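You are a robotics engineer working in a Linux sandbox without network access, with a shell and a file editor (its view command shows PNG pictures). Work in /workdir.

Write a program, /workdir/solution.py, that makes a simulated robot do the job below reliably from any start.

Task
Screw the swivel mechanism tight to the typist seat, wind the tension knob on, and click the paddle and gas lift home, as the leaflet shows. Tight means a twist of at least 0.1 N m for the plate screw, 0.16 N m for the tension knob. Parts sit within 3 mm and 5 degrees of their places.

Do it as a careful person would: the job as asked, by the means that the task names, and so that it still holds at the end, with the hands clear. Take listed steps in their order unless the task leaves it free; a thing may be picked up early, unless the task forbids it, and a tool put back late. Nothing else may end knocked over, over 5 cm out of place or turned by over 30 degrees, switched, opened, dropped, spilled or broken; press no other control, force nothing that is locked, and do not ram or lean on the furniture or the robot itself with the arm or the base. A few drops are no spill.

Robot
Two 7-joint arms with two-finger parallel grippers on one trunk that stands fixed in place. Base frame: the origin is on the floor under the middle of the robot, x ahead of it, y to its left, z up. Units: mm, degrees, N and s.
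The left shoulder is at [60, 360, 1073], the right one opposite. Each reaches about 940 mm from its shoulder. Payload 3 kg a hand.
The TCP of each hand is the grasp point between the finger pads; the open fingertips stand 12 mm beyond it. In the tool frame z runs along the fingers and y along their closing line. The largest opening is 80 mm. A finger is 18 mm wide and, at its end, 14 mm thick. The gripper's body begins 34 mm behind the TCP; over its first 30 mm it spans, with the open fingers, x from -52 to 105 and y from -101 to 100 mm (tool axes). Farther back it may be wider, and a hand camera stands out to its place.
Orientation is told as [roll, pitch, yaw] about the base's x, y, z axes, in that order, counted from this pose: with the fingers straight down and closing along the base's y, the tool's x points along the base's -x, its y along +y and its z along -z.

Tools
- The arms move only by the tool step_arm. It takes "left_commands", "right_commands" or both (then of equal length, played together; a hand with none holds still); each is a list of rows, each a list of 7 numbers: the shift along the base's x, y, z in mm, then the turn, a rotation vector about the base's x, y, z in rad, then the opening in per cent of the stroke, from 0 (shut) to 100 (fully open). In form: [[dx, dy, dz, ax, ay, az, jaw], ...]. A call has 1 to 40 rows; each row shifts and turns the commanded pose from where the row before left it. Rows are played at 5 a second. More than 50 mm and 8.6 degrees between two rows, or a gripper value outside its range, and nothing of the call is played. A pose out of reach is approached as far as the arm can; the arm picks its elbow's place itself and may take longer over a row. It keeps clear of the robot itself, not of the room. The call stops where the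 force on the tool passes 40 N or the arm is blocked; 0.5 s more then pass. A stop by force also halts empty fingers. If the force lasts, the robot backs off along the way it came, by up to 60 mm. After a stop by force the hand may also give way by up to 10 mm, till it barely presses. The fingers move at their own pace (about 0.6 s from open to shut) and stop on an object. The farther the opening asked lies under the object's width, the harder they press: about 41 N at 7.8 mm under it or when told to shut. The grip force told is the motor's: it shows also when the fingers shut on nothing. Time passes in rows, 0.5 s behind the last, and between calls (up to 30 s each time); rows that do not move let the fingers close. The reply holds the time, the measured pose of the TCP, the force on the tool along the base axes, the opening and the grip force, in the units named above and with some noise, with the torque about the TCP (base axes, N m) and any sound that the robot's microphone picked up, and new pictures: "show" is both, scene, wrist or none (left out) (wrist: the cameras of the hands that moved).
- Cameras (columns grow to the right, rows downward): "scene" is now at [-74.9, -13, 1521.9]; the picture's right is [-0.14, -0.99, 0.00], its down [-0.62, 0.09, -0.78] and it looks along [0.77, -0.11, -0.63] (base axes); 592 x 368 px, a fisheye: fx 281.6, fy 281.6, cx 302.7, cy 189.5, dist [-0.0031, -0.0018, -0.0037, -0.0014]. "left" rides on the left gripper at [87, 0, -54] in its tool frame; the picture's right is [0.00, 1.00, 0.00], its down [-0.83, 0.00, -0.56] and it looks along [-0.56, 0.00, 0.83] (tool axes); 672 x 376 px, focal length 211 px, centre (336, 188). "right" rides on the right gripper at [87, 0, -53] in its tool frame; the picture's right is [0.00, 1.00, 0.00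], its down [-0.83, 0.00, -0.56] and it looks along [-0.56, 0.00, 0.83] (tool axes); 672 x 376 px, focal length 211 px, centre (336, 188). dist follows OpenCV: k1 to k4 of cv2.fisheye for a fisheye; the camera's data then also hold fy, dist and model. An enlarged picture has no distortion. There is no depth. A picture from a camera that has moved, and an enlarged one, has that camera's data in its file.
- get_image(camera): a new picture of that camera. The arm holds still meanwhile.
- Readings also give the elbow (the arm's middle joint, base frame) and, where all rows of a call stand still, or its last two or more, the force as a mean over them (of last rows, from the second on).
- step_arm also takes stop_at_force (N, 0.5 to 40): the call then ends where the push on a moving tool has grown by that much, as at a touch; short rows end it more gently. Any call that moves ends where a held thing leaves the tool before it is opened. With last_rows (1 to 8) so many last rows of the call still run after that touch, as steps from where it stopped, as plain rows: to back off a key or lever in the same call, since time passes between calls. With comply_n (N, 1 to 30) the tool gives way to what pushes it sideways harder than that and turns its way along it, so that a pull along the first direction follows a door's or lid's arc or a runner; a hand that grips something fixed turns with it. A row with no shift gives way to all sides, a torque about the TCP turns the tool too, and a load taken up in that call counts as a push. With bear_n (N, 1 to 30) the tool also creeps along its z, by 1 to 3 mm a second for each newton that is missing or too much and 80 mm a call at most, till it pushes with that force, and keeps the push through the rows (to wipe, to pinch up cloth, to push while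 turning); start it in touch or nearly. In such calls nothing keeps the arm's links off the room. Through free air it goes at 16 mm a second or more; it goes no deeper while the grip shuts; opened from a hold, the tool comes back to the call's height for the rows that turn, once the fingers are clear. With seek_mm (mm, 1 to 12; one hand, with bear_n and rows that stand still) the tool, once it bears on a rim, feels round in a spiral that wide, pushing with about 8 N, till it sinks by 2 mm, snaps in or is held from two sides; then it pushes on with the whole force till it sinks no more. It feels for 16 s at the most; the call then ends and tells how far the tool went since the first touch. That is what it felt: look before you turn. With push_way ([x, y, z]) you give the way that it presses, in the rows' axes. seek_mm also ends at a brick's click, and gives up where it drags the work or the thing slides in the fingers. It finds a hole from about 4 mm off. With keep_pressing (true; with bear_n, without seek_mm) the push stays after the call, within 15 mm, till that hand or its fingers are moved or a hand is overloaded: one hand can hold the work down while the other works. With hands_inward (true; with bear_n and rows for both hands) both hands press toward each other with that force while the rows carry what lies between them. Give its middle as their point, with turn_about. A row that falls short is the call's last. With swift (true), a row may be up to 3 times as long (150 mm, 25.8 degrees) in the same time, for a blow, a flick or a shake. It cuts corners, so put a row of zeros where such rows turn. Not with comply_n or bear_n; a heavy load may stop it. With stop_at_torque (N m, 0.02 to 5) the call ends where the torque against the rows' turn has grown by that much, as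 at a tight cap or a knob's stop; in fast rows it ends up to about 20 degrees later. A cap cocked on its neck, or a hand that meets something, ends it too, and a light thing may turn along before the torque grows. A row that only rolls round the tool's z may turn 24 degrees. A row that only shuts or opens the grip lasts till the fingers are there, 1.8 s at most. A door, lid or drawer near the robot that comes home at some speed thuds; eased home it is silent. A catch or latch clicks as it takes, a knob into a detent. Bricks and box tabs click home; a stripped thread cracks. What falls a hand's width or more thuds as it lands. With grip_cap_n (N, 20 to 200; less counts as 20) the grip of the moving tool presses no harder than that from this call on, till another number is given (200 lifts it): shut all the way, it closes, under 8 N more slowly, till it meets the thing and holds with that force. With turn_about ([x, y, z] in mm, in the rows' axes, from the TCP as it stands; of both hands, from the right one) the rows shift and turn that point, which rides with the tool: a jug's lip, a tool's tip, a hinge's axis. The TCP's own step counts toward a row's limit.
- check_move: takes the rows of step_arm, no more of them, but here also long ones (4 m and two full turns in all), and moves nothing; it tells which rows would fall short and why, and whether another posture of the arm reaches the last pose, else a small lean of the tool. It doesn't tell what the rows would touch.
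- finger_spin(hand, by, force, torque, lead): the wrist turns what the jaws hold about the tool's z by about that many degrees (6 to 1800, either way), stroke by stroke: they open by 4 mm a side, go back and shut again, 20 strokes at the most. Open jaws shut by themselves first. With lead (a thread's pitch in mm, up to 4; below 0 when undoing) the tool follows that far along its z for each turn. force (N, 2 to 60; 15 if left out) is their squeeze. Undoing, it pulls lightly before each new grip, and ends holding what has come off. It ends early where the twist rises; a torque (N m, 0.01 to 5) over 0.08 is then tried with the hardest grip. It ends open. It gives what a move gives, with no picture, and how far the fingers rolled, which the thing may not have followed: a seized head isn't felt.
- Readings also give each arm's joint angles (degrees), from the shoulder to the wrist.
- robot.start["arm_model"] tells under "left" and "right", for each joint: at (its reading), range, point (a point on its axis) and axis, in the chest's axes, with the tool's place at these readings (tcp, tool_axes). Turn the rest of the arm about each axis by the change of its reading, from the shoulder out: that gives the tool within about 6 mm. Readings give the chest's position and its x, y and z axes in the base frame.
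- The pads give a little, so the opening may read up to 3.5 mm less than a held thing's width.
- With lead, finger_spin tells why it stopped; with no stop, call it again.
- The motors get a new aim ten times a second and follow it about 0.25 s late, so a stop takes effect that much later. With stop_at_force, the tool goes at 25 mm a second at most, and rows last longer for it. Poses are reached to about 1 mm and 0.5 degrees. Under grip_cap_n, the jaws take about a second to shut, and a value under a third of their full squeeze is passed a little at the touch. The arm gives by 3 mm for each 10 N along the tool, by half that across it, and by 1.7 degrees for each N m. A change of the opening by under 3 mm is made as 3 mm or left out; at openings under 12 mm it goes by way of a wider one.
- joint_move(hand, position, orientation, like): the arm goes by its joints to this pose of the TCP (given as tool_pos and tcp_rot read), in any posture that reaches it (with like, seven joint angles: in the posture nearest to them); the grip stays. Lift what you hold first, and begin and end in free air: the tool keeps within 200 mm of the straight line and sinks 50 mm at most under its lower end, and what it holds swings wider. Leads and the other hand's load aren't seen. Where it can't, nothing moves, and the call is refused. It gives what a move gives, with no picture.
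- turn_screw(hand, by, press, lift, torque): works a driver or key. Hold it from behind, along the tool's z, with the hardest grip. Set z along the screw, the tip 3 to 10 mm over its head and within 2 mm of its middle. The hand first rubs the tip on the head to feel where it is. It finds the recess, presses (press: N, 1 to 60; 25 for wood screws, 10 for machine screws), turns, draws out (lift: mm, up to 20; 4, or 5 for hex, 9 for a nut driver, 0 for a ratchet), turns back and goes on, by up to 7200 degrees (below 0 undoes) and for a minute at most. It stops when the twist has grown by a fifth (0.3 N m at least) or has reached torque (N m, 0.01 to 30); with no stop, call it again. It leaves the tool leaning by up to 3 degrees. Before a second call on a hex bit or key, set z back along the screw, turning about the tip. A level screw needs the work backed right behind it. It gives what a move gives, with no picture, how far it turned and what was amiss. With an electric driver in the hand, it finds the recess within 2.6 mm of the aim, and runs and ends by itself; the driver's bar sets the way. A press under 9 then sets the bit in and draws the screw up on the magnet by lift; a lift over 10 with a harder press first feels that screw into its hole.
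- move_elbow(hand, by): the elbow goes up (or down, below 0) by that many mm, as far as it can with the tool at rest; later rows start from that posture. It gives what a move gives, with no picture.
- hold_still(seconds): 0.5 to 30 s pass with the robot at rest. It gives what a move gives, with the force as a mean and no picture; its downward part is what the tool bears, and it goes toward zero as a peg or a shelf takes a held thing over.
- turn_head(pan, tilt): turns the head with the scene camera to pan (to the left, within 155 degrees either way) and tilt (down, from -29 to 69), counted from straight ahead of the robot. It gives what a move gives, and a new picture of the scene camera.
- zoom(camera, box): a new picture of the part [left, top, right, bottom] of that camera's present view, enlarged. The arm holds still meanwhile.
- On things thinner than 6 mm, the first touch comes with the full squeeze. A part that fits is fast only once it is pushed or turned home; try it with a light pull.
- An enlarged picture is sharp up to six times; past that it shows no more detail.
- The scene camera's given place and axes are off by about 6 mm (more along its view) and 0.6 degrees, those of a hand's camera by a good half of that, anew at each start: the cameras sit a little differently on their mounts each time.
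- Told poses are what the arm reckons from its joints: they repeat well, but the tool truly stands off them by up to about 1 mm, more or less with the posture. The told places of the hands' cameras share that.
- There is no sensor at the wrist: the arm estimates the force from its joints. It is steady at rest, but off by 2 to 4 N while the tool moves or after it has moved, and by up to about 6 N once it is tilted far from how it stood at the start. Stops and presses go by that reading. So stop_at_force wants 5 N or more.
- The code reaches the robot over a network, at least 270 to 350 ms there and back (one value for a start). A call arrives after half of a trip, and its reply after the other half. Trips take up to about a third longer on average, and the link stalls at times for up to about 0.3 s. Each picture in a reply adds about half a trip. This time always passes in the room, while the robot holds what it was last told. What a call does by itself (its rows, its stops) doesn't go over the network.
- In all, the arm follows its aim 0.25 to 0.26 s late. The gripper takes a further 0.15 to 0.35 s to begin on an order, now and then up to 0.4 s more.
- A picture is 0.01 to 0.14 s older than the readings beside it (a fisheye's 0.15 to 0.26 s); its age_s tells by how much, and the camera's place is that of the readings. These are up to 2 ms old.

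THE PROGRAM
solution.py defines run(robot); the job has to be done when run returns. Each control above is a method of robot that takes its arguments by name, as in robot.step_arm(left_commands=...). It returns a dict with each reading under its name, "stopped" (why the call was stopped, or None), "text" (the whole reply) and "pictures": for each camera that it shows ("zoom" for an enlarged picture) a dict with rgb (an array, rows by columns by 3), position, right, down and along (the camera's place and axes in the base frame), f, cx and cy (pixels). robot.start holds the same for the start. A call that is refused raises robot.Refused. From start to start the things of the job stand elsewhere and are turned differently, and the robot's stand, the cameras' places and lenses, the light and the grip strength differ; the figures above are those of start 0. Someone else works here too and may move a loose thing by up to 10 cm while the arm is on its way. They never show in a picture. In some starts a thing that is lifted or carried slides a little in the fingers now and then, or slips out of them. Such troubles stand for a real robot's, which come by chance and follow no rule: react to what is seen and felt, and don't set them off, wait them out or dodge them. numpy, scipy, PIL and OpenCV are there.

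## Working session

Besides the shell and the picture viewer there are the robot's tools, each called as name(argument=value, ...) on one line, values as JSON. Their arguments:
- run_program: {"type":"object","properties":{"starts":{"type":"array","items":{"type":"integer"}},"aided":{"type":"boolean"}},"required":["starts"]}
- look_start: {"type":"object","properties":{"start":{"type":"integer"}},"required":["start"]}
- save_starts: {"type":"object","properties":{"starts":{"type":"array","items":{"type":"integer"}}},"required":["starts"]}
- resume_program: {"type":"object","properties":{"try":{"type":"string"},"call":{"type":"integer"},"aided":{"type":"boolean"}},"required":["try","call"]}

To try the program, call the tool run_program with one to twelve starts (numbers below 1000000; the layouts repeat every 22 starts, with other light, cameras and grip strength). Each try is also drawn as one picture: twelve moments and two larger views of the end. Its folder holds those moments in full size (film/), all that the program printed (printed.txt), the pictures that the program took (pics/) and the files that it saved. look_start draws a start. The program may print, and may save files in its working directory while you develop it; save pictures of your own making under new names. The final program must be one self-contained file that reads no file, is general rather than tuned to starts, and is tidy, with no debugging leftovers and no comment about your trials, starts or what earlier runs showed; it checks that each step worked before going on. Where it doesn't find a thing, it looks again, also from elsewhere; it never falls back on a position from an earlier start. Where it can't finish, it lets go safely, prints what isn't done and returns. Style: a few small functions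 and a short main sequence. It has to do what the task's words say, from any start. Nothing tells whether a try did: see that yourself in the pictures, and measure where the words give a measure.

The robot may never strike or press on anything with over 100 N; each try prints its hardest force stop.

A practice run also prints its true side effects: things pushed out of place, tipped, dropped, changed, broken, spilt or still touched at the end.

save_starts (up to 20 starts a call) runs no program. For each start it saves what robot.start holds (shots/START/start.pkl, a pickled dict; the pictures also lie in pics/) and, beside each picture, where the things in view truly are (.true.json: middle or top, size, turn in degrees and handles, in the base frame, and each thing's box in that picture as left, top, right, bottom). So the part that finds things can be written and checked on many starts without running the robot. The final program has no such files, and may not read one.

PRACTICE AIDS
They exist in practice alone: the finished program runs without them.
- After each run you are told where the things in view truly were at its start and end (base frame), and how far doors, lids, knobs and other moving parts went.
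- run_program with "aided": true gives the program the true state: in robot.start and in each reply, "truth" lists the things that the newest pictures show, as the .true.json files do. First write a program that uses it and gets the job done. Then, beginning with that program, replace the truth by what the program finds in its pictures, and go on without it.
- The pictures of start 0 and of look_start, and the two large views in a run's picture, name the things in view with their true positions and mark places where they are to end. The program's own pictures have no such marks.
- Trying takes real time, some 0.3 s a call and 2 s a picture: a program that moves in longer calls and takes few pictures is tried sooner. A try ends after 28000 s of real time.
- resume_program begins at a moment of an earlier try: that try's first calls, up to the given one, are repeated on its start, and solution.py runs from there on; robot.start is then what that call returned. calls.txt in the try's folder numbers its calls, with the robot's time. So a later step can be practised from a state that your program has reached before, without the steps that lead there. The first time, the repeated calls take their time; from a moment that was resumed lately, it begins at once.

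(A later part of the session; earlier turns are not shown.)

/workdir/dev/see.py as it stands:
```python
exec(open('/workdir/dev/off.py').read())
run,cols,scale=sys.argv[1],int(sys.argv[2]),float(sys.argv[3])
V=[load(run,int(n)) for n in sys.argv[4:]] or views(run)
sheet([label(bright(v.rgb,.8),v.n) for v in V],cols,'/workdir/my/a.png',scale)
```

run_program(starts=[0,1,2,3], aided=true)

```text
start 0: the program ran to its end; ended at 6791 s after 2390 calls; force stops 1, the hardest at 40 N; side effects: ts seat on the floor; ts mechanism on the floor; ts screw0 on the floor; ts screw1 on the floor; ts screw2 on the floor; ts screw3 on the floor; picture: runs/042_start0/film.png
truly, at the start (base frame, mm): typist seat middle [781.0, -90.0, 767.0], turned -90.0 degrees; swivel mechanism middle [672.0, 225.0, 770.0], turned 93.0 degrees; plate screw middle [659.0, -526.0, 744.0], turned -157.0 degrees; plate screw middle [725.0, -443.0, 744.0], turned 134.0 degrees; plate screw middle [579.0, -351.0, 744.0], turned -137.0 degrees; plate screw middle [584.0, -174.0, 744.0], turned -163.0 degrees; tension knob middle [833.0, 153.0, 754.0], turned 145.0 degrees; lever paddle middle [816.0, 296.0, 750.0], turned -133.0 degrees; short gas lift middle [786.0, -383.0, 765.0], turned 2.0 degrees; electric cross screwdriver middle [855.0, -362.0, 899.0], turned -90.0 degrees
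truly, at the end (base frame, mm): typist seat middle [355.0, 84.0, 79.0], turned -75.0 degrees; swivel mechanism middle [221.0, 9.0, 70.0], turned -73.0 degrees; plate screw middle [271.0, 447.0, 4.0], turned 113.0 degrees; plate screw middle [342.0, -141.0, 9.0], turned -162.0 degrees; plate screw middle [141.0, 361.0, 4.0], turned -30.0 degrees; plate screw middle [-78.0, -285.0, 4.0], turned 113.0 degrees; tension knob middle [833.0, 153.0, 754.0], turned 145.0 degrees; lever paddle middle [816.0, 296.0, 750.0], turned -133.0 degrees; short gas lift middle [786.0, -383.0, 765.0], turned 2.0 degrees
truly, parts that move: way bar (green end pushed in: it drives in; red: o slides from -5 (shut) to 5 (open) mm: 5 at the start, 5 to 5 on the way, 5 at the end; electric cross screwdriver shaft turns from 0 (shut) to 360 (open) degrees: -0 at the start, -0 to -0 on the way, -0 at the end
.4] [([222.0, 8.0, 70.0], -78.0, 159)]
 inspect 2087 mechanism False [ 568.3 -370.3  740.4] [([222.0, 8.0, 70.0], -78.0, 159)]
 inspect 2089 mechanism False [ 566.3 -336.3  740.4] [([222.0, 8.0, 70.0], -78.0, 159)]
 inspect 2093 mechanism False [402.3 -60.3 795.4] [([222.0, 8.0, 70.0], -78.0, 159)]
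 inspect 2107 mechanism False [ 698.3 -380.3  740.4] [([222.0, 8.0, 70.0], -78.0, 159)]
 inspect 2109 mechanism False [ 708.3 -356.3  740.4] [([222.0, 8.0, 70.0], -78.0, 159)]
 inspect 2113 mechanism False [ 514.3 -248.3  795.4] [([222.0, 8.0, 70.0], -78.0, 159)]
 inspect 2115 mechanism False [ 438.3 -244.3  795.4] [([222.0, 8.0, 70.0], -78.0, 159)]
 inspect 2131 mechanism False [472.3 -74.3 795.4] [([222.0, 8.0, 70.0], -77.0, 159)]
 inspect 2151 mechanism False [ 564.3 -289.3  738.9] [([222.0, 8.0, 70.0], -77.0, 159)]
TROUBLE # 2203 find < find_seat < set_screw < set_screws
set_screws: the mechanism was not found
 RECOVERED # 2205
 inspect 2210 mechanism False [551.2 -81.9 795.4] [([223.0, 9.0, 70.0], -73.0, 160)]
 inspect 2214 mechanism False [448.2 -56.9 795.4] [([223.0, 9.0, 70.0], -73.0, 160)]
 inspect 2216 mechanism False [428.2 -58.9 795.4] [([223.0, 9.0, 70.0], -73.0, 160)]
 inspect 2218 mechanism False [398.2 -96.9 795.4] [([223.0, 9.0, 70.0], -73.0, 160)]
 inspect 2232 mechanism False [ 558.2 -236.9  795.4] [([223.0, 9.0, 70.0], -73.0, 160)]
 inspect 2234 mechanism False [ 644.2 -234.9  795.4] [([223.0, 9.0, 70.0], -73.0, 160)]
 inspect 2236 mechanism False [ 490.2 -236.9  795.4] [([223.0, 9.0, 70.0], -73.0, 160)]
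 inspect 2250 mechanism False [634.2  71.1 795.4] [([223.0, 9.0, 70.0], -73.0, 160)]
 inspect 2252 mechanism False [ 488.2 -156.9  795.4] [([223.0, 9.0, 70.0], -73.0, 160)]
 inspect 2277 mechanism False [ 568.3 -370.3  740.4] [([223.0, 9.0, 70.0], -73.0, 160)]
 inspect 2279 mechanism False [ 568.3 -336.3  740.4] [([222.0, 9.0, 70.0], -73.0, 160)]
 inspect 2295 mechanism False [ 698.3 -382.3  740.4] [([222.0, 9.0, 70.0], -73.0, 160)]
 inspect 2297 mechanism False [ 718.3 -314.3  740.4] [([222.0, 9.0, 70.0], -73.0, 160)]
 inspect 2301 mechanism False [ 514.3 -248.3  795.4] [([222.0, 9.0, 70.0], -73.0, 160)]
 inspect 2303 mechanism False [ 438.3 -244.3  795.4] [([222.0, 9.0, 70.0], -73.0, 160)]
TROUBLE # 2387 find < find_seat < set_screw < set_screws
set_screws: the mechanism was not found
 RECOVERED # 2389
Not done: stand the screws in their holes; drive the screws tight; wind the tension knob on; click the paddle home; click the gas lift home

start 1: the program ran to its end; ended at 336 s after 130 calls; force stops 0; side effects: none; picture: runs/042_start1/film.png
truly, at the start (base frame, mm): typist seat middle [709.0, -17.0, 767.0], turned 2.0 degrees; swivel mechanism middle [671.0, 340.0, 770.0], turned 111.0 degrees; plate screw middle [540.0, -260.0, 744.0], turned -154.0 degrees; tension knob middle [911.0, 380.0, 754.0], turned 124.0 degrees; lever paddle middle [820.0, 344.0, 750.0], turned -84.0 degrees; short gas lift middle [540.0, -334.0, 765.0], turned 39.0 degrees; electric cross screwdriver middle [805.0, -263.0, 899.0], turned -90.0 degrees; way bar (green end pushed in: it drives in; red: o middle [800.0, -263.0, 848.0], slid to 5.0 (shut -5.0, open 5.0); cross screwdriver middle [805.0, -348.0, 841.0], turned -90.0 degrees
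truly, at the end (base frame, mm): typist seat middle [709.0, -17.0, 767.0], turned 2.0 degrees; swivel mechanism middle [671.0, 340.0, 770.0], turned 111.0 degrees; plate screw middle [540.0, -260.0, 744.0], turned -154.0 degrees; tension knob middle [911.0, 380.0, 754.0], turned 124.0 degrees; lever paddle middle [820.0, 344.0, 750.0], turned -84.0 degrees; short gas lift middle [540.0, -334.0, 765.0], turned 39.0 degrees
truly, parts that move: way bar (green end pushed in: it drives in; red: o slides from -5 (shut) to 5 (open) mm: 5 at the start, 5 to 5 on the way, 5 at the end; electric cross screwdriver shaft turns from 0 (shut) to 360 (open) degrees: -0 at the start, -0 to -0 on the way, -0 at the end
2.0, 0)]
driver [ 804.1 -263.3  739.6] [([805.0, -263.0, 899.0], -90.0, 0)]
 inspect 53 gas lift True [ 531.5 -318.9  764.6] y120.2 [([540.0, -334.0, 765.0], 39.0, 91)]
 inspect 57 screw True [ 545.9 -262.6  744.8] y-24.0 [([540.0, -260.0, 744.0], -154.0, 78)]
 inspect 61 screw True [ 606.4 -420.3  744.8] y122.2 [([609.0, -425.0, 744.0], -109.0, 78)]
 inspect 63 screw True [ 705.2 -299.6  744.8] y-60.3 [([702.0, -294.0, 744.0], 171.0, 78)]
 inspect 65 screw True [ 664.2 -343.3  744.8] y-50.4 [([661.0, -338.0, 744.0], -180.0, 78)]
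CHECKPOINT survey call 65 clock 177.2
seat right [709.1 -17.8 794.6] y2.1 [([709.0, -17.0, 767.0], 2.0, 0)]
 inspect 69 screw True [ 546.  -262.3  744.8] y-24.3 [([540.0, -260.0, 744.0], -154.0, 78)]
TROUBLE # 72 take < pick < carry < lay_ready < lay_screws
lay_screws: the screw is no longer where it was
 RECOVERED # 74
seat right [708.9 -18.3 794.6] y2.0 [([709.0, -17.0, 767.0], 2.0, 0)]
 inspect 80 screw True [ 545.9 -262.7  744.8] y-24.2 [([540.0, -260.0, 744.0], -154.0, 78)]
TROUBLE # 83 take < pick < carry < lay_ready < lay_screws
lay_screws: the screw is no longer where it was
 RECOVERED # 85
seat right [708.7 -18.  794.6] y2.0 [([709.0, -17.0, 767.0], 2.0, 0)]
 inspect 91 screw True [ 545.8 -262.4  744.8] y-24.2 [([540.0, -260.0, 744.0], -154.0, 78)]
TROUBLE # 94 take < pick < carry < lay_ready < lay_screws
lay_screws: the screw is no longer where it was
 RECOVERED # 96
seat right [709.  -18.1 794.6] y2.1 [([709.0, -17.0, 767.0], 2.0, 0)]
 inspect 102 screw True [ 545.8 -262.5  744.8] y-24.4 [([540.0, -260.0, 744.0], -154.0, 78)]
TROUBLE # 105 take < pick < carry < lay_ready < lay_screws
lay_screws: the screw is no longer where it was
 RECOVERED # 107
seat right [708.7 -18.1 794.6] y2.1 [([709.0, -17.0, 767.0], 2.0, 0)]
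 inspect 113 screw True [ 545.9 -262.8  744.8] y-24.5 [([540.0, -260.0, 744.0], -154.0, 78)]
TROUBLE # 116 take < pick < carry < lay_ready < lay_screws
lay_screws: the screw is no longer where it was
 RECOVERED # 118
seat right [708.8 -18.3 794.6] y2.0 [([709.0, -17.0, 767.0], 2.0, 0)]
 inspect 124 screw True [ 546.  -262.4  744.8] y-24.7 [([540.0, -260.0, 744.0], -154.0, 78)]
TROUBLE # 127 take < pick < carry < lay_ready < lay_screws
lay_screws: the screw is no longer where it was
 RECOVERED # 129
Not done: lay the screws ready; draw the seat near; set the mechanism on the seat; stand the screws in their holes; drive the screws tight; wind the tension knob on; click the paddle home; click the gas lift home

start 2: the program ran to its end; ended at 2289 s after 800 calls; force stops 5, the hardest at 40 N; side effects: none; picture: runs/042_start2/film.png
truly, at the start (base frame, mm): typist seat middle [707.0, -32.0, 767.0], turned -90.0 degrees; swivel mechanism middle [691.0, 297.0, 770.0], turned -117.0 degrees; plate screw middle [532.0, -314.0, 744.0], turned -173.0 degrees; plate screw middle [556.0, -402.0, 744.0], turned -104.0 degrees; plate screw middle [725.0, -293.0, 744.0], turned -81.0 degrees; tension knob middle [897.0, 355.0, 754.0], turned -65.0 degrees; lever paddle middle [898.0, 259.0, 750.0], turned -80.0 degrees; short gas lift middle [647.0, -422.0, 765.0], turned -125.0 degrees; electric cross screwdriver middle [805.0, -263.0, 899.0], turned -90.0 degrees; cross screwdriver middle [805.0, -348.0, 841.0], turned -90.0 degrees; way bar (green end pushed in: it drives in; red: o middle [800.0, -263.0, 848.0], slid to 5.0 (shut -5.0, open 5.0)
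truly, at the end (base frame, mm): typist seat middle [667.0, 40.0, 767.0], turned -91.0 degrees; swivel mechanism middle [667.0, 16.0, 825.0], turned -91.0 degrees; plate screw middle [547.0, 45.0, 799.0], turned -57.0 degrees; plate screw middle [545.0, 86.0, 799.0], turned -57.0 degrees; plate screw middle [724.0, -31.0, 798.0], turned -130.0 degrees; plate screw middle [537.0, 4.0, 799.0], turned -61.0 degrees; tension knob middle [897.0, 355.0, 754.0], turned -65.0 degrees; lever paddle middle [898.0, 259.0, 750.0], turned -80.0 degrees; short gas lift middle [647.0, -422.0, 765.0], turned -125.0 degrees
truly, parts that move: way bar (green end pushed in: it drives in; red: o slides from -5 (shut) to 5 (open) mm: 5 at the start, 5 to 5 on the way, 5 at the end; electric cross screwdriver shaft turns from 0 (shut) to 360 (open) degrees: -0 at the start, -0 to -0 on the way, -0 at the end
0], -54.0, 78)]
 inspect 717 screw True [533.6   1.1 800.2] y177.4 [([539.0, 0.0, 799.0], -54.0, 78)]
   feel close_on # 721 False [ 0.8  0.9 -0.4] [-2.6 -2.7  0.9]
   feel close_on # 722 False [ 0.8 -0.4  2.4] [-1.8 -2.5  7.1]
 take right screw [534.1   0.8 800.2] y177.9 lean [ -3. -72.] cost -72 w 9.5 # 725
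   shape circle 727 [3.3 7.2 0. ] [0.58, 0.42]
   shape circle 729 None [0.35, 0.27]
TROUBLE # 729 sight < insert_screw < set_screw < set_screws
set_screws: the place for the screw was not seen
   feel put # 733 False [ 0.1  0.4 -1.5] [-2.2 -2.7  1.5]
   feel put # 735 False [0.1 0.1 1.2] [-2.6 -3.8  3. ]
 RECOVERED # 737
 inspect 741 mechanism True [668.2  38.9 794.7] y-91.4 [([667.0, 16.0, 825.0], -91.0, 0)]
seat left [668.4  38.4 794.7] y-91.5 [([667.0, 40.0, 767.0], -91.0, 0)]
 inspect 743 screw True [530.1   2.7 799.9] y172.1 [([537.0, 3.0, 799.0], -58.0, 78)]
 inspect 746 screw True [531.5   3.9 800.2] y171.9 [([537.0, 3.0, 799.0], -58.0, 78)]
   feel close_on # 750 False [-1.1 -0.7  0.4] [-3.5 -2.5  1.6]
   feel close_on # 751 True [0.7 0.1 2.5] [-0.3 -3.6  2.2]
 take right screw [531.7   3.7 800.2] y173.1 lean [ -9. -71.] cost -72 w 9.5 # 754
   shape circle 756 [2.5 7.5 0. ] [0.56, 0.45]
   shape circle 758 None [0.33, 0.27]
TROUBLE # 758 sight < insert_screw < set_screw < set_screws
set_screws: the place for the screw was not seen
   feel put # 762 False [-0.4 -1.5  0.2] [-2.2 -4.   1.7]
   feel put # 764 False [0.2 0.5 0.4] [-3.  -2.3  2.2]
 RECOVERED # 766
 inspect 770 mechanism True [667.8  39.  794.7] y-91.4 [([667.0, 16.0, 825.0], -91.0, 0)]
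seat left [668.   38.6 794.7] y-91.6 [([667.0, 40.0, 767.0], -91.0, 0)]
 inspect 772 screw True [530.7   3.1 799.9] y172.5 [([538.0, 3.0, 799.0], -59.0, 78)]
 inspect 775 screw True [532.1   5.4 800.2] y170.6 [([538.0, 3.0, 799.0], -59.0, 78)]
   feel close_on # 779 False [0.  0.4 1.5] [-3.2 -4.5  0.7]
   feel close_on # 780 True [0.4 0.3 2.6] [-3.2 -2.2  1.7]
 take right screw [532.6   4.7 800.2] y172.0 lean [-10. -71.] cost -72 w 9.5 # 783
   shape circle 785 [3.2 7.5 0. ] [0.55, 0.49]
   shape circle 787 None [0.3, 0.22]
TROUBLE # 787 sight < insert_screw < set_screw < set_screws
set_screws: the place for the screw was not seen
   feel put # 791 False [ 0.1 -0.7 -0. ] [-1.7 -4.9  2.2]
   feel put # 796 False [-0.1  0.1  0.5] [-3.  -3.8  1.9]
 RECOVERED # 798
Not done: stand the screws in their holes; drive the screws tight; wind the tension knob on; click the paddle home; click the gas lift home

start 3: the program ran to its end; ended at 1894 s after 726 calls; force stops 0; side effects: none; picture: runs/042_start3/film.png
truly, at the start (base frame, mm): typist seat middle [768.0, -82.0, 767.0], turned -94.0 degrees; swivel mechanism middle [678.0, 225.0, 770.0], turned -172.0 degrees; plate screw middle [539.0, -375.0, 744.0], turned -49.0 degrees; plate screw middle [567.0, -521.0, 744.0], turned -149.0 degrees; plate screw middle [714.0, -480.0, 744.0], turned -130.0 degrees; tension knob middle [847.0, 159.0, 754.0], turned -132.0 degrees; lever paddle middle [895.0, 248.0, 750.0], turned -10.0 degrees; short gas lift middle [718.0, -408.0, 837.0], turned -176.0 degrees; electric cross screwdriver middle [805.0, -362.0, 899.0], turned -90.0 degrees; cross screwdriver middle [805.0, -447.0, 841.0], turned -90.0 degrees; way bar (green end pushed in: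 it drives in; red: o middle [800.0, -362.0, 848.0], slid to 5.0 (shut -5.0, open 5.0)
truly, at the end (base frame, mm): typist seat middle [651.0, -83.0, 767.0], turned -97.0 degrees; swivel mechanism middle [649.0, -107.0, 825.0], turned -97.0 degrees; plate screw middle [587.0, -132.0, 793.0], turned 101.0 degrees; plate screw middle [600.0, -20.0, 793.0], turned 178.0 degrees; plate screw middle [717.0, -20.0, 793.0], turned -161.0 degrees; tension knob middle [610.0, -78.0, 855.0], turned 104.0 degrees; lever paddle middle [631.0, -237.0, 831.0], turned -97.0 degrees; short gas lift middle [678.0, -86.0, 923.0], turned -144.0 degrees; stool castor middle [597.0, 537.0, 782.0], turned -90.0 degrees
truly, parts that move: way bar (green end pushed in: it drives in; red: o slides from -5 (shut) to 5 (open) mm: 5 at the start, 5 to 5 on the way, 5 at the end; electric cross screwdriver shaft turns from 0 (shut) to 360 (open) degrees: -0 at the start, -7675.5 to -0 on the way, -7675.5 at the end
.9 739.9] [([865.0, 168.0, 750.0], -25.0, 0)]
 inspect 657 paddle True [837.3 181.8 739.9] y-115.3 [([865.0, 168.0, 750.0], -25.0, 0)]
   feel close_on # 661 False [-0.6  0.3 -0.5] [ 2.1 -1.5  0. ]
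 take left paddle [837.3 182.3 739.9] y-115.3 lean [ -7. -14.] cost 7.0 w 18.0 # 664
   shape tab 666 [0.2 1.7 0. ] [0.92, 0.39]
   shape tab 668 [0.3 2.  0. ] [0.54, 0.43]
  sight [ 0.2  1.4 -0.5]
   feel slip_on # 674 True [ 0.5  0.4 16.9] [ 2.3 -0.5 -1.3]
   bear fit_paddle 10 [ 635.4 -206.2  838.6] [-1.1  1.3 10.2]
   bear ease 2 [ 635.2 -206.1  838.7] [ 2.1 -1.7  0.7]
   feel touch_top # 681 True [ 0.4  0.9 15.2] [ 0.7 -0.7  2.2]
  top paddle right 0.2 [([631.0, -237.0, 833.0], -97.0, 0)]
   bear press_home 15 [ 635.8 -204.6  854.4] [-4.2 -2.1 14.6]
   bear press_home 22 [ 635.8 -204.3  854.3] [-4.5 -2.4 22.1]
   #685 step_arm > heard: snap
   bear press_home 30 [ 635.8 -204.4  853.6] [-9.4 -3.9 30.5]
   bear ease 2 [ 635.6 -204.6  853.7] [ 1.8 -0.6  1.5]
CHECKPOINT fit_paddle call 688 clock 1796.8
 inspect 690 gas lift True [ 732.  -401.   855.7] y10.7 [([718.0, -408.0, 837.0], -176.0, 0)]
 inspect 692 mechanism True [651.6 -84.3 794.7] y-96.7 [([649.0, -107.0, 825.0], -97.0, 0)]
seat right [651.5 -84.5 794.7] y-96.7 [([651.0, -83.0, 767.0], -97.0, 0)]
TROUBLE # 695 take < pick < sink_lift < fit_lift
fit_lift: the gas lift is no longer where it was
 RECOVERED # 697
 inspect 699 gas lift True [ 713.1 -412.9  855.7] y3.6 [([718.0, -408.0, 837.0], -176.0, 0)]
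 inspect 701 mechanism True [651.1 -84.7 794.7] y-96.8 [([649.0, -107.0, 825.0], -97.0, 0)]
seat right [651.  -84.9 794.7] y-96.8 [([651.0, -83.0, 767.0], -97.0, 0)]
   feel close_on # 705 False [-0.3 -1.3  0.5] [ 2.  -1.   2.9]
 take right gas lift [ 717.9 -410.   855.7] y-1.7 lean [0. 0.] cost 0.0 w 46.2 # 708
   feel sink_lift # 711 False [ 0.1 -0.1 -0.2] [ 1.6 -0.5 -4.1]
   bear sink_lift 10 [ 677.9  -88.1 1004.8] [ 1.2 -2.   4.5]
   bear ease 2 [ 678.2  -88.4 1005.2] [ 1.2 -1.2 -4.2]
 sunk [678.2 -88.5 943.2] [([679.0, -86.0, 924.0], -144.0, 0)]
   feel touch_top # 718 True [ 0.8 -0.6 20.1] [ 0.5 -0.3  3. ]
  top gas lift right 5.1 [([678.0, -86.0, 924.0], -144.0, 0)]
   bear press_home 15 [ 679.1  -88.7 1033.6] [ 1.8 -1.  13.6]
   bear press_home 22 [ 679.3  -87.7 1033.4] [ 1.  -1.5 21.9]
   #722 step_arm > heard: snap
   bear press_home 30 [ 679.2  -88.  1032.5] [-1.4 -3.1 29.6]
   bear ease 2 [ 678.7  -88.5 1032.6] [ 1.9 -0.5  1.3]
CHECKPOINT fit_lift call 725 clock 1888.4
The seat is assembled.
```

```bash
cd /workdir; grep -v '^   feel\|^   bear' runs/042_start0/printed.txt | cut -c1-170 | awk '/mechanism False/{c++; if(c>3) exit} {print}' | tail -62
```

```text
overview [787.5 -92.5 795. ] y-90.0 [ 855.4 -358.4  740. ]
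calibrate left [ 3.8 -1.7 -1.5] [0.03, -0.08, 0.51] [780.7 -91.3 793.9] y-90.1 [([781.0, -90.0, 767.0], -90.0, 0)]
 inspect 23 mechanism True [674.6 199.9 738.9] y92.7 [([672.0, 225.0, 770.0], 93.0, 0)]
 inspect 27 knob True [833.  151.7 738.9] y35.9 [([833.0, 153.0, 754.0], 145.0, 0)]
 inspect 31 paddle True [836.8 317.9 738.9] y137.5 [([816.0, 296.0, 750.0], -133.0, 0)]
calibrate right [ 2.8  4.9 -3.2] [0.05, 0.15, -0.28] [781.3 -87.8 795.4] y-89.8 [([781.0, -90.0, 767.0], -90.0, 0)]
driver [ 854.8 -360.8  740.4] [([855.0, -362.0, 899.0], -90.0, 0), ([856.0, -362.0, 795.0], None, None)]
 inspect 53 gas lift True [ 787.9 -399.3  765.4] y-85.4 [([786.0, -383.0, 765.0], 2.0, 91)]
 inspect 57 screw True [ 578.8 -344.2  745.6] y95.8 [([579.0, -351.0, 744.0], -137.0, 78)]
 inspect 61 screw True [ 724.6 -447.3  745.6] y-97.2 [([725.0, -443.0, 744.0], 134.0, 78)]
 inspect 63 screw True [ 665.7 -521.5  745.6] y23.0 [([659.0, -526.0, 744.0], -157.0, 77)]
 inspect 67 screw True [ 588.4 -175.3  745.6] y-33.4 [([584.0, -174.0, 744.0], -163.0, 78)]
CHECKPOINT survey call 67 clock 188.3
seat right [782.1 -87.8 795.4] y-89.8 [([781.0, -90.0, 767.0], -90.0, 0)]
 inspect 73 screw True [ 579.3 -344.   745.6] y94.3 [([579.0, -351.0, 744.0], -137.0, 78)]
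 take right screw [ 578.8 -343.6  745.6] y94.2 lean [ 0. -0.] cost 0.0 w 9.6 # 82
 carried True right screw # 89
 inspect 91 screw True [651.8 -87.9 800.6] y-174.9 [([657.0, -89.0, 799.0], -49.0, 78)]
 inspect 93 screw True [ 724.8 -447.4  745.6] y-97.3 [([725.0, -443.0, 744.0], 134.0, 78)]
 take right screw [ 725.  -447.4  745.6] y-96.3 lean [0. 0.] cost 30.0 w 17.2 # 101
 carried True right screw # 107
 inspect 109 screw True [ 648.9 -129.2  800.6] y179.8 [([655.0, -131.0, 799.0], 50.0, 78)]
 inspect 111 screw True [ 665.8 -522.   745.6] y22.2 [([659.0, -526.0, 744.0], -157.0, 77)]
   #117 step_arm > stopped in row 1 (right hand): the force on the tool passed its limit at 40 N (the readings are from after the stop); the commanded pose is now the mea
 take right screw [ 666.4 -521.2  745.6] y22.1 lean [0. 0.] cost 0.0 w 9.6 # 119
 carried True right screw # 125
 inspect 127 screw True [651.4  -3.6 800.6] y-176.4 [([658.0, -5.0, 799.0], 55.0, 78)]
 inspect 129 screw True [ 588.4 -175.3  745.6] y-33.6 [([584.0, -174.0, 744.0], -163.0, 78)]
 take right screw [ 588.6 -175.9  745.6] y-34.4 lean [ -9. -34.] cost 14.4 w 9.6 # 137
 carried True right screw # 147
 inspect 149 screw True [ 650.3 -171.3  800.6] y-176.7 [([657.0, -173.0, 799.0], 54.0, 78)]
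CHECKPOINT lay_screws call 149 clock 370.3
seat right [781.3 -87.2 795.4] y-89.8 [([781.0, -90.0, 767.0], -90.0, 0)]
seat right [698.6 -86.  795.4] y-90.6 [([698.0, -89.0, 767.0], -91.0, 0)]
seat right [683.8 -84.2 795.4] y-90.6 [([684.0, -87.0, 767.0], -91.0, 0)]
CHECKPOINT bring_seat_near call 173 clock 450.1
seat left [684.2 -87.4 793.9] y-90.7 [([684.0, -87.0, 767.0], -91.0, 0)]
 inspect 180 mechanism False [674.6 199.9 738.9] [([672.0, 225.0, 770.0], 93.0, 0)]
 inspect 188 mechanism False [ 701.6 -246.6  793.9] [([672.0, 225.0, 770.0], 93.0, 0)]
 inspect 190 mechanism False [ 671.6 -244.6  793.9] [([672.0, 225.0, 770.0], 93.0, 0)]
```

```bash
cd /workdir; for k in 0 1 2 3; do d=runs/042_start$k; echo $k $(stat -c %y $(ls $d/v/*.pkl | head -1) | cut -c12-19) $(stat -c %y $(ls $d/v/*.pkl | tail -1)| cut -c12-19) $(stat -c %y $d/printed.txt | cut -c12-19) $(ls $d/v | wc -l); for c in $d/ck_*; do echo -n "$(basename $c .pkl) $(stat -c %y $c | cut -c12-19); "; done; echo; done; grep CHECK runs/042_start3/printed.txt; du -sh runs; df -h /workdir | tail -1;  grep -v '^   feel\|^   bear' runs/042_start0/printed.txt | cut -c1-170 | sed -n '33,95p' | grep -v 'mechanism False'
```

```text
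0 20:45:48 23:46:35 23:46:53 1006
ck_bring_seat_near 20:53:03; ck_lay_screws 20:51:46; ck_place_mechanism 21:54:47; ck_survey 20:48:40; 
1 20:45:48 20:50:45 20:50:51 50
ck_survey 20:48:28; 
2 20:45:50 21:30:59 21:31:47 250
ck_bring_seat_near 20:57:15; ck_lay_screws 20:56:35; ck_place_mechanism 20:58:50; ck_survey 20:48:46; 
3 20:45:49 21:28:11 21:29:51 159
ck_bring_seat_near 20:53:47; ck_drive_screws 21:16:16; ck_fit_lift 21:29:45; ck_fit_paddle 21:27:27; ck_lay_screws 20:52:35; ck_place_mechanism 20:58:47; ck_set_screws 21:07:46; ck_survey 20:49:05; ck_wind_knob 21:23:45; 
CHECKPOINT survey call 74 clock 211.9
CHECKPOINT lay_screws call 155 clock 409.6
CHECKPOINT bring_seat_near call 179 clock 492.2
CHECKPOINT place_mechanism call 332 clock 782.1
CHECKPOINT set_screws call 491 clock 1145.9
CHECKPOINT drive_screws call 578 clock 1346.0
CHECKPOINT wind_knob call 635 clock 1642.4
CHECKPOINT fit_paddle call 688 clock 1796.8
CHECKPOINT fit_lift call 725 clock 1888.4
2.4G	runs
/dev/vda        252G  3.8G   78G   5% /
seat right [781.3 -87.2 795.4] y-89.8 [([781.0, -90.0, 767.0], -90.0, 0)]
seat right [698.6 -86.  795.4] y-90.6 [([698.0, -89.0, 767.0], -91.0, 0)]
seat right [683.8 -84.2 795.4] y-90.6 [([684.0, -87.0, 767.0], -91.0, 0)]
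CHECKPOINT bring_seat_near call 173 clock 450.1
seat left [684.2 -87.4 793.9] y-90.7 [([684.0, -87.0, 767.0], -91.0, 0)]
 inspect 334 mechanism True [673.5 203.6 740.4] y93.1 [([672.0, 225.0, 770.0], 93.0, 0)]
 take left mechanism [674.4 199.1 740.4] y93.1 lean [-0.  0.] cost -10.0 w 38.0 # 342
 inspect 351 mechanism True [684.1 -89.1 793.9] y-90.1 [([683.0, -112.0, 825.0], -90.0, 0)]
  misfit 2.33 [-0.3 -2. ] 0.29 [([683.0, -112.0, 825.0], -90.0, 0)]
   shape circle 378 None [0.47, 0.38]
  misfit inf [ 0.3 -0.1] -0.27 [([684.0, -111.0, 825.0], -91.0, 0)]
   shape circle 394 None [0.48, 0.38]
  misfit inf [ 0.4 -0.1] 0.08 [([684.0, -111.0, 825.0], -91.0, 0)]
   shape circle 409 None [0.49, 0.33]
   shape circle 413 None [0.48, 0.36]
  misfit inf [-0.3  0.6] -0.19 [([683.0, -110.0, 825.0], -91.0, 0)]
   shape circle 423 None [0.49, 0.32]
   shape circle 429 None [0.49, 0.35]
  misfit inf [-0.2  0.4] -0.5 [([683.0, -110.0, 825.0], -91.0, 0)]
   shape circle 449 None [0.49, 0.33]
   shape circle 453 None [0.47, 0.46]
  misfit inf [0.2 0.6] -0.53 [([683.0, -110.0, 825.0], -91.0, 0)]
   shape circle 467 None [0.41, 0.39]
   shape circle 471 None [0.42, 0.37]
  misfit inf [-0.2  1.1] -1.05 [([682.0, -110.0, 825.0], -92.0, 0)]
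TROUBLE # 486 place_mechanism
place_mechanism: the holes of the mechanism did not come over the inserts
 RECOVERED # 488
 inspect 491 mechanism True [684.2 -83.6 795.4] y-91.6 [([683.0, -110.0, 825.0], -92.0, 0)]
 take right mechanism [683.5 -83.7 795.4] y-91.9 lean [ 0. -0.] cost -15.0 w 38.0 # 498
 carried True right mechanism # 504
seat left [684.2 -87.2 793.9] y-90.6 [([684.0, -87.0, 767.0], -91.0, 0)]
```

```bash
cd /workdir; grep -v 'mechanism False' runs/042_start0/printed.txt | cut -c1-190 | awk '/RECOVERED # 488/{f=1} f{print}' | grep -v '^   shape circle.*None' | head -75; python3 dev/see.py 042_start0 4 0.48 23 178 180 374 376 378 380 390 392 394 396 409
```

```text
 RECOVERED # 488
 inspect 491 mechanism True [684.2 -83.6 795.4] y-91.6 [([683.0, -110.0, 825.0], -92.0, 0)]
   feel close_on # 495 False [-0.2  0.3  0.6] [ 1.  -0.8  1.3]
 take right mechanism [683.5 -83.7 795.4] y-91.9 lean [ 0. -0.] cost -15.0 w 38.0 # 498
   feel put # 500 False [-0.2 -1.  -0.8] [ 1.5  0.8 -6.8]
   feel put # 502 False [ 0.3 -0.3  0.2] [ 0.   0.5 -6.5]
 carried True right mechanism # 504
seat left [684.2 -87.2 793.9] y-90.6 [([684.0, -87.0, 767.0], -91.0, 0)]
TROUBLE # 686 find < place_mechanism
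place_mechanism: the mechanism was not found
 RECOVERED # 688
seat left [684.3 -87.8 793.9] y-90.8 [([684.0, -87.0, 767.0], -91.0, 0)]
TROUBLE # 870 find < place_mechanism
place_mechanism: the mechanism was not found
 RECOVERED # 872
seat left [684.6 -87.8 793.9] y-90.8 [([684.0, -87.0, 767.0], -91.0, 0)]
TROUBLE # 1064 find < place_mechanism
place_mechanism: the mechanism was not found
 RECOVERED # 1066
seat left [684.5 -87.6 793.9] y-90.8 [([684.0, -87.0, 767.0], -91.0, 0)]
 inspect 1240 mechanism True [624.1 178.  740.4] y178.5 [([600.0, 177.0, 770.0], 178.0, 0)]
   feel close_on # 1245 False [0.1 1.1 0.8] [-1.   1.4  1.1]
 take left mechanism [623.9 174.8 740.4] y178.4 lean [-0.  0.] cost -15.0 w 38.0 # 1248
   feel put # 1250 False [0.7 0.2 0. ] [-0.9  0.1 -4.7]
   feel put # 1255 False [ 0.3 -0.4  0.7] [-2.9  2.1 -3.9]
 inspect 1259 mechanism True [684.5 -88.9 793.9] y-90.6 [([684.0, -111.0, 825.0], -91.0, 0)]
  misfit inf [-0.  -0.8] 0.21 [([684.0, -111.0, 825.0], -91.0, 0)]
  misfit inf [0.2 0.5] -0.08 [([684.0, -110.0, 825.0], -91.0, 0)]
  misfit 1.66 [0.4 0.3] -0.84 [([684.0, -110.0, 825.0], -91.0, 0)]
  misfit 1.08 [-1.   0.3] -0.04 [([683.0, -110.0, 825.0], -91.0, 0)]
CHECKPOINT place_mechanism call 1324 clock 3711.3
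 inspect 1327 mechanism True [683.7 -83.5 795.4] y-90.7 [([683.0, -110.0, 825.0], -91.0, 0)]
seat right [684.7 -83.8 795.4] y-90.7 [([684.0, -87.0, 767.0], -91.0, 0)]
 inspect 1329 screw True [ 547.9 -164.6  800.6] y-175.2 [([554.0, -166.0, 799.0], 56.0, 78)]
 inspect 1331 screw True [ 547.8 -165.   800.6] y-175.7 [([554.0, -166.0, 799.0], 56.0, 78)]
   feel close_on # 1336 False [-0.4 -0.1 -0.1] [1.2 0.1 0.4]
   feel close_on # 1337 True [0.3 0.4 2.1] [ 1.2 -0.5  2.5]
 take right screw [ 548.4 -165.5  800.6] y-175.0 lean [  6. -71.] cost -72 w 9.6 # 1340
   shape circle 1342 [-0.7 -1.   0. ] [0.93]
   shape circle 1344 [-0.4 -0.3  0. ] [0.94, 0.3]
  sight [-1.4 -1.9  2.2]
   head 1345 (array([1.1, 1.1, 0.3]), array([ 0.2, -0.7]))
   feel insert_screw # 1352 True [ 0.2 -0.3  5.3] [0.6 0.9 2.8]
   head 1355 (array([1.8, 7.2, 0. ]), array([-1.3,  4. ]))
   feel straighten # 1357 False [ 0.3 -0.1 -1.2] [ 1.6 -0.7  1.2]
   head 1362 (array([-6.4, -1.6, -0.1]), array([0.2, 1. ]))
   feel straighten # 1364 False [-0.2  0.7 -0.9] [ 1.6 -0.3  1.3]
   head 1368 (array([-8.1, -6. ,  0.4]), array([  3.4, -16.7]))
   feel straighten # 1370 False [-0.4  0.3  0.7] [ 1.4 -1.   0.4]
   head 1374 (array([10.4, -8.1,  0.6]), array([ 11. , -21.9]))
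   feel straighten # 1376 True [1.3 1.7 5.4] [ 0.7  0.6 -1.3]
TROUBLE # 1378 set_screw < set_screws
set_screws: the screw does not stand in its hole
 RECOVERED # 1380
 inspect 1382 mechanism True [683.3 -88.7 795.4] y-93.4 [([682.0, -115.0, 825.0], -94.0, 0)]
seat right [684.3 -89.1 795.4] y-93.4 [([684.0, -87.0, 767.0], -91.0, 0)]
 inspect 1384 screw True [ 736.9 -154.8  800.6] y38.1 [([732.0, -161.0, 802.0], -63.0, 78)]
 carried False right screw # 1384
 carried False left screw # 1384
 inspect 1394 mechanism True [656.6 -86.3 795.4] y-93.7 [([654.0, -113.0, 825.0], -94.0, 0)]
seat right [657.5 -86.7 795.4] y-93.6 [([656.0, -85.0, 767.0], -91.0, 0)]
 carried False right screw # 1394
 carried False left screw # 1394
 inspect 1404 mechanism True [629.  -82.8 795.4] y-94.0 [([627.0, -110.0, 825.0], -94.0, 0)]
seat right [630.  -83.2 795.4] y-94.0 [([629.0, -82.0, 767.0], -91.0, 0)]
 carried False right screw # 1404
 carried False left screw # 1404
 inspect 1414 mechanism True [601.9 -80.7 795.4] y-94.4 [([599.0, -107.0, 825.0], -95.0, 0)]
seat right [602.9 -81.1 795.4] y-94.3 [([602.0, -79.0, 767.0], -92.0, 0)]
 carried False right screw # 1414
 carried False left screw # 1414
 inspect 1424 mechanism True [578.2 -81.9 795.4] y-96.4 [([576.0, -108.0, 825.0], -96.0, 0)]
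seat right [579.1 -82.3 795.4] y-96.4 [([579.0, -80.0, 767.0], -94.0, 0)]
 carried False right screw # 1424
 carried False left screw # 1424Traceback (most recent call last):
  File "/workdir/dev/see.py", line 3, in <module>
    V=[load(run,int(n)) for n in sys.argv[4:]] or views(run)
       ~~~~^^^^^^^^^^^^
  File "<string>", line 18, in load
IndexError: list index out of range
```

```bash
cd /workdir; ls; ls src dev runs | head -120; wc -l src/*.py dev/*.py
```

```text
__pycache__
dev
my
pics
runs
shots
solution.py
src
start0
dev:
build.sh
cal1.py
e1.py
e10.py
e11.py
e12.py
e13.py
e14.py
e15.py
e16.py
e17.py
e18.py
e2.py
e3.py
e4.py
e5.py
e6.py
e7.py
e8.py
e9.py
ed.py
explib.py
fake.py
full.py
grid.py
hooks.py
layouts.py
m1.py
m2.py
m3.py
off.py
see.py
sheet.py
t1.py
t2.py
t3.py
t4.py
t5.py
t6.py
t7.py
vis.py
x1.py
x2.py
x3.py
x4.py
x5.py
x6.py

runs:
002_start0
003_start0
004_start0
005_start0
006_start0
007_start2
007_start3
008_start2
008_start3
009_start1
009_start2
010_start1
011_start1
012_start0
012_start8
012_start9
013_start0
014_start0
015_start0
016_start0
017_start0
018_start0
019_start0
020_start5
021_start5
022_start10
022_start5
023_start5
024_start5
025_start5
026_start5
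027_start5
028_start5
029_start5
030_start5
031_start5
032_start5
033_start5
034_start5
035_start5
036_start5
037_start5
038_start5
039_start5
040_start5
041_start5
042_start0
042_start1
042_start2
042_start3

src:
a_head.py
b_parts.py
c_view.py
d_arm.py
e_scene.py
f_find.py
g_handle.py
h_steps.py
i_assemble.py
j_finish.py
k_main.py
   100 src/a_head.py
    42 src/b_parts.py
   211 src/c_view.py
   167 src/d_arm.py
   153 src/e_scene.py
   223 src/f_find.py
   183 src/g_handle.py
   128 src/h_steps.py
   213 src/i_assemble.py
   113 src/j_finish.py
    56 src/k_main.py
    38 dev/cal1.py
    17 dev/e1.py
    38 dev/e10.py
    23 dev/e11.py
    13 dev/e12.py
    14 dev/e13.py
    12 dev/e14.py
    18 dev/e15.py
    11 dev/e16.py
    21 dev/e17.py
    16 dev/e18.py
    25 dev/e2.py
    27 dev/e3.py
    14 dev/e4.py
    18 dev/e5.py
    27 dev/e6.py
    19 dev/e7.py
    28 dev/e8.py
    35 dev/e9.py
     8 dev/ed.py
    85 dev/explib.py
    55 dev/fake.py
     1 dev/full.py
    10 dev/grid.py
   106 dev/hooks.py
    10 dev/layouts.py
    20 dev/m1.py
    27 dev/m2.py
    18 dev/m3.py
    23 dev/off.py
     4 dev/see.py
    10 dev/sheet.py
    18 dev/t1.py
    17 dev/t2.py
    34 dev/t3.py
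    26 dev/t4.py
    14 dev/t5.py
    14 dev/t6.py
     8 dev/t7.py
    51 dev/vis.py
     3 dev/x1.py
    13 dev/x2.py
     8 dev/x3.py
    18 dev/x4.py
     5 dev/x5.py
     6 dev/x6.py
  2615 total
```

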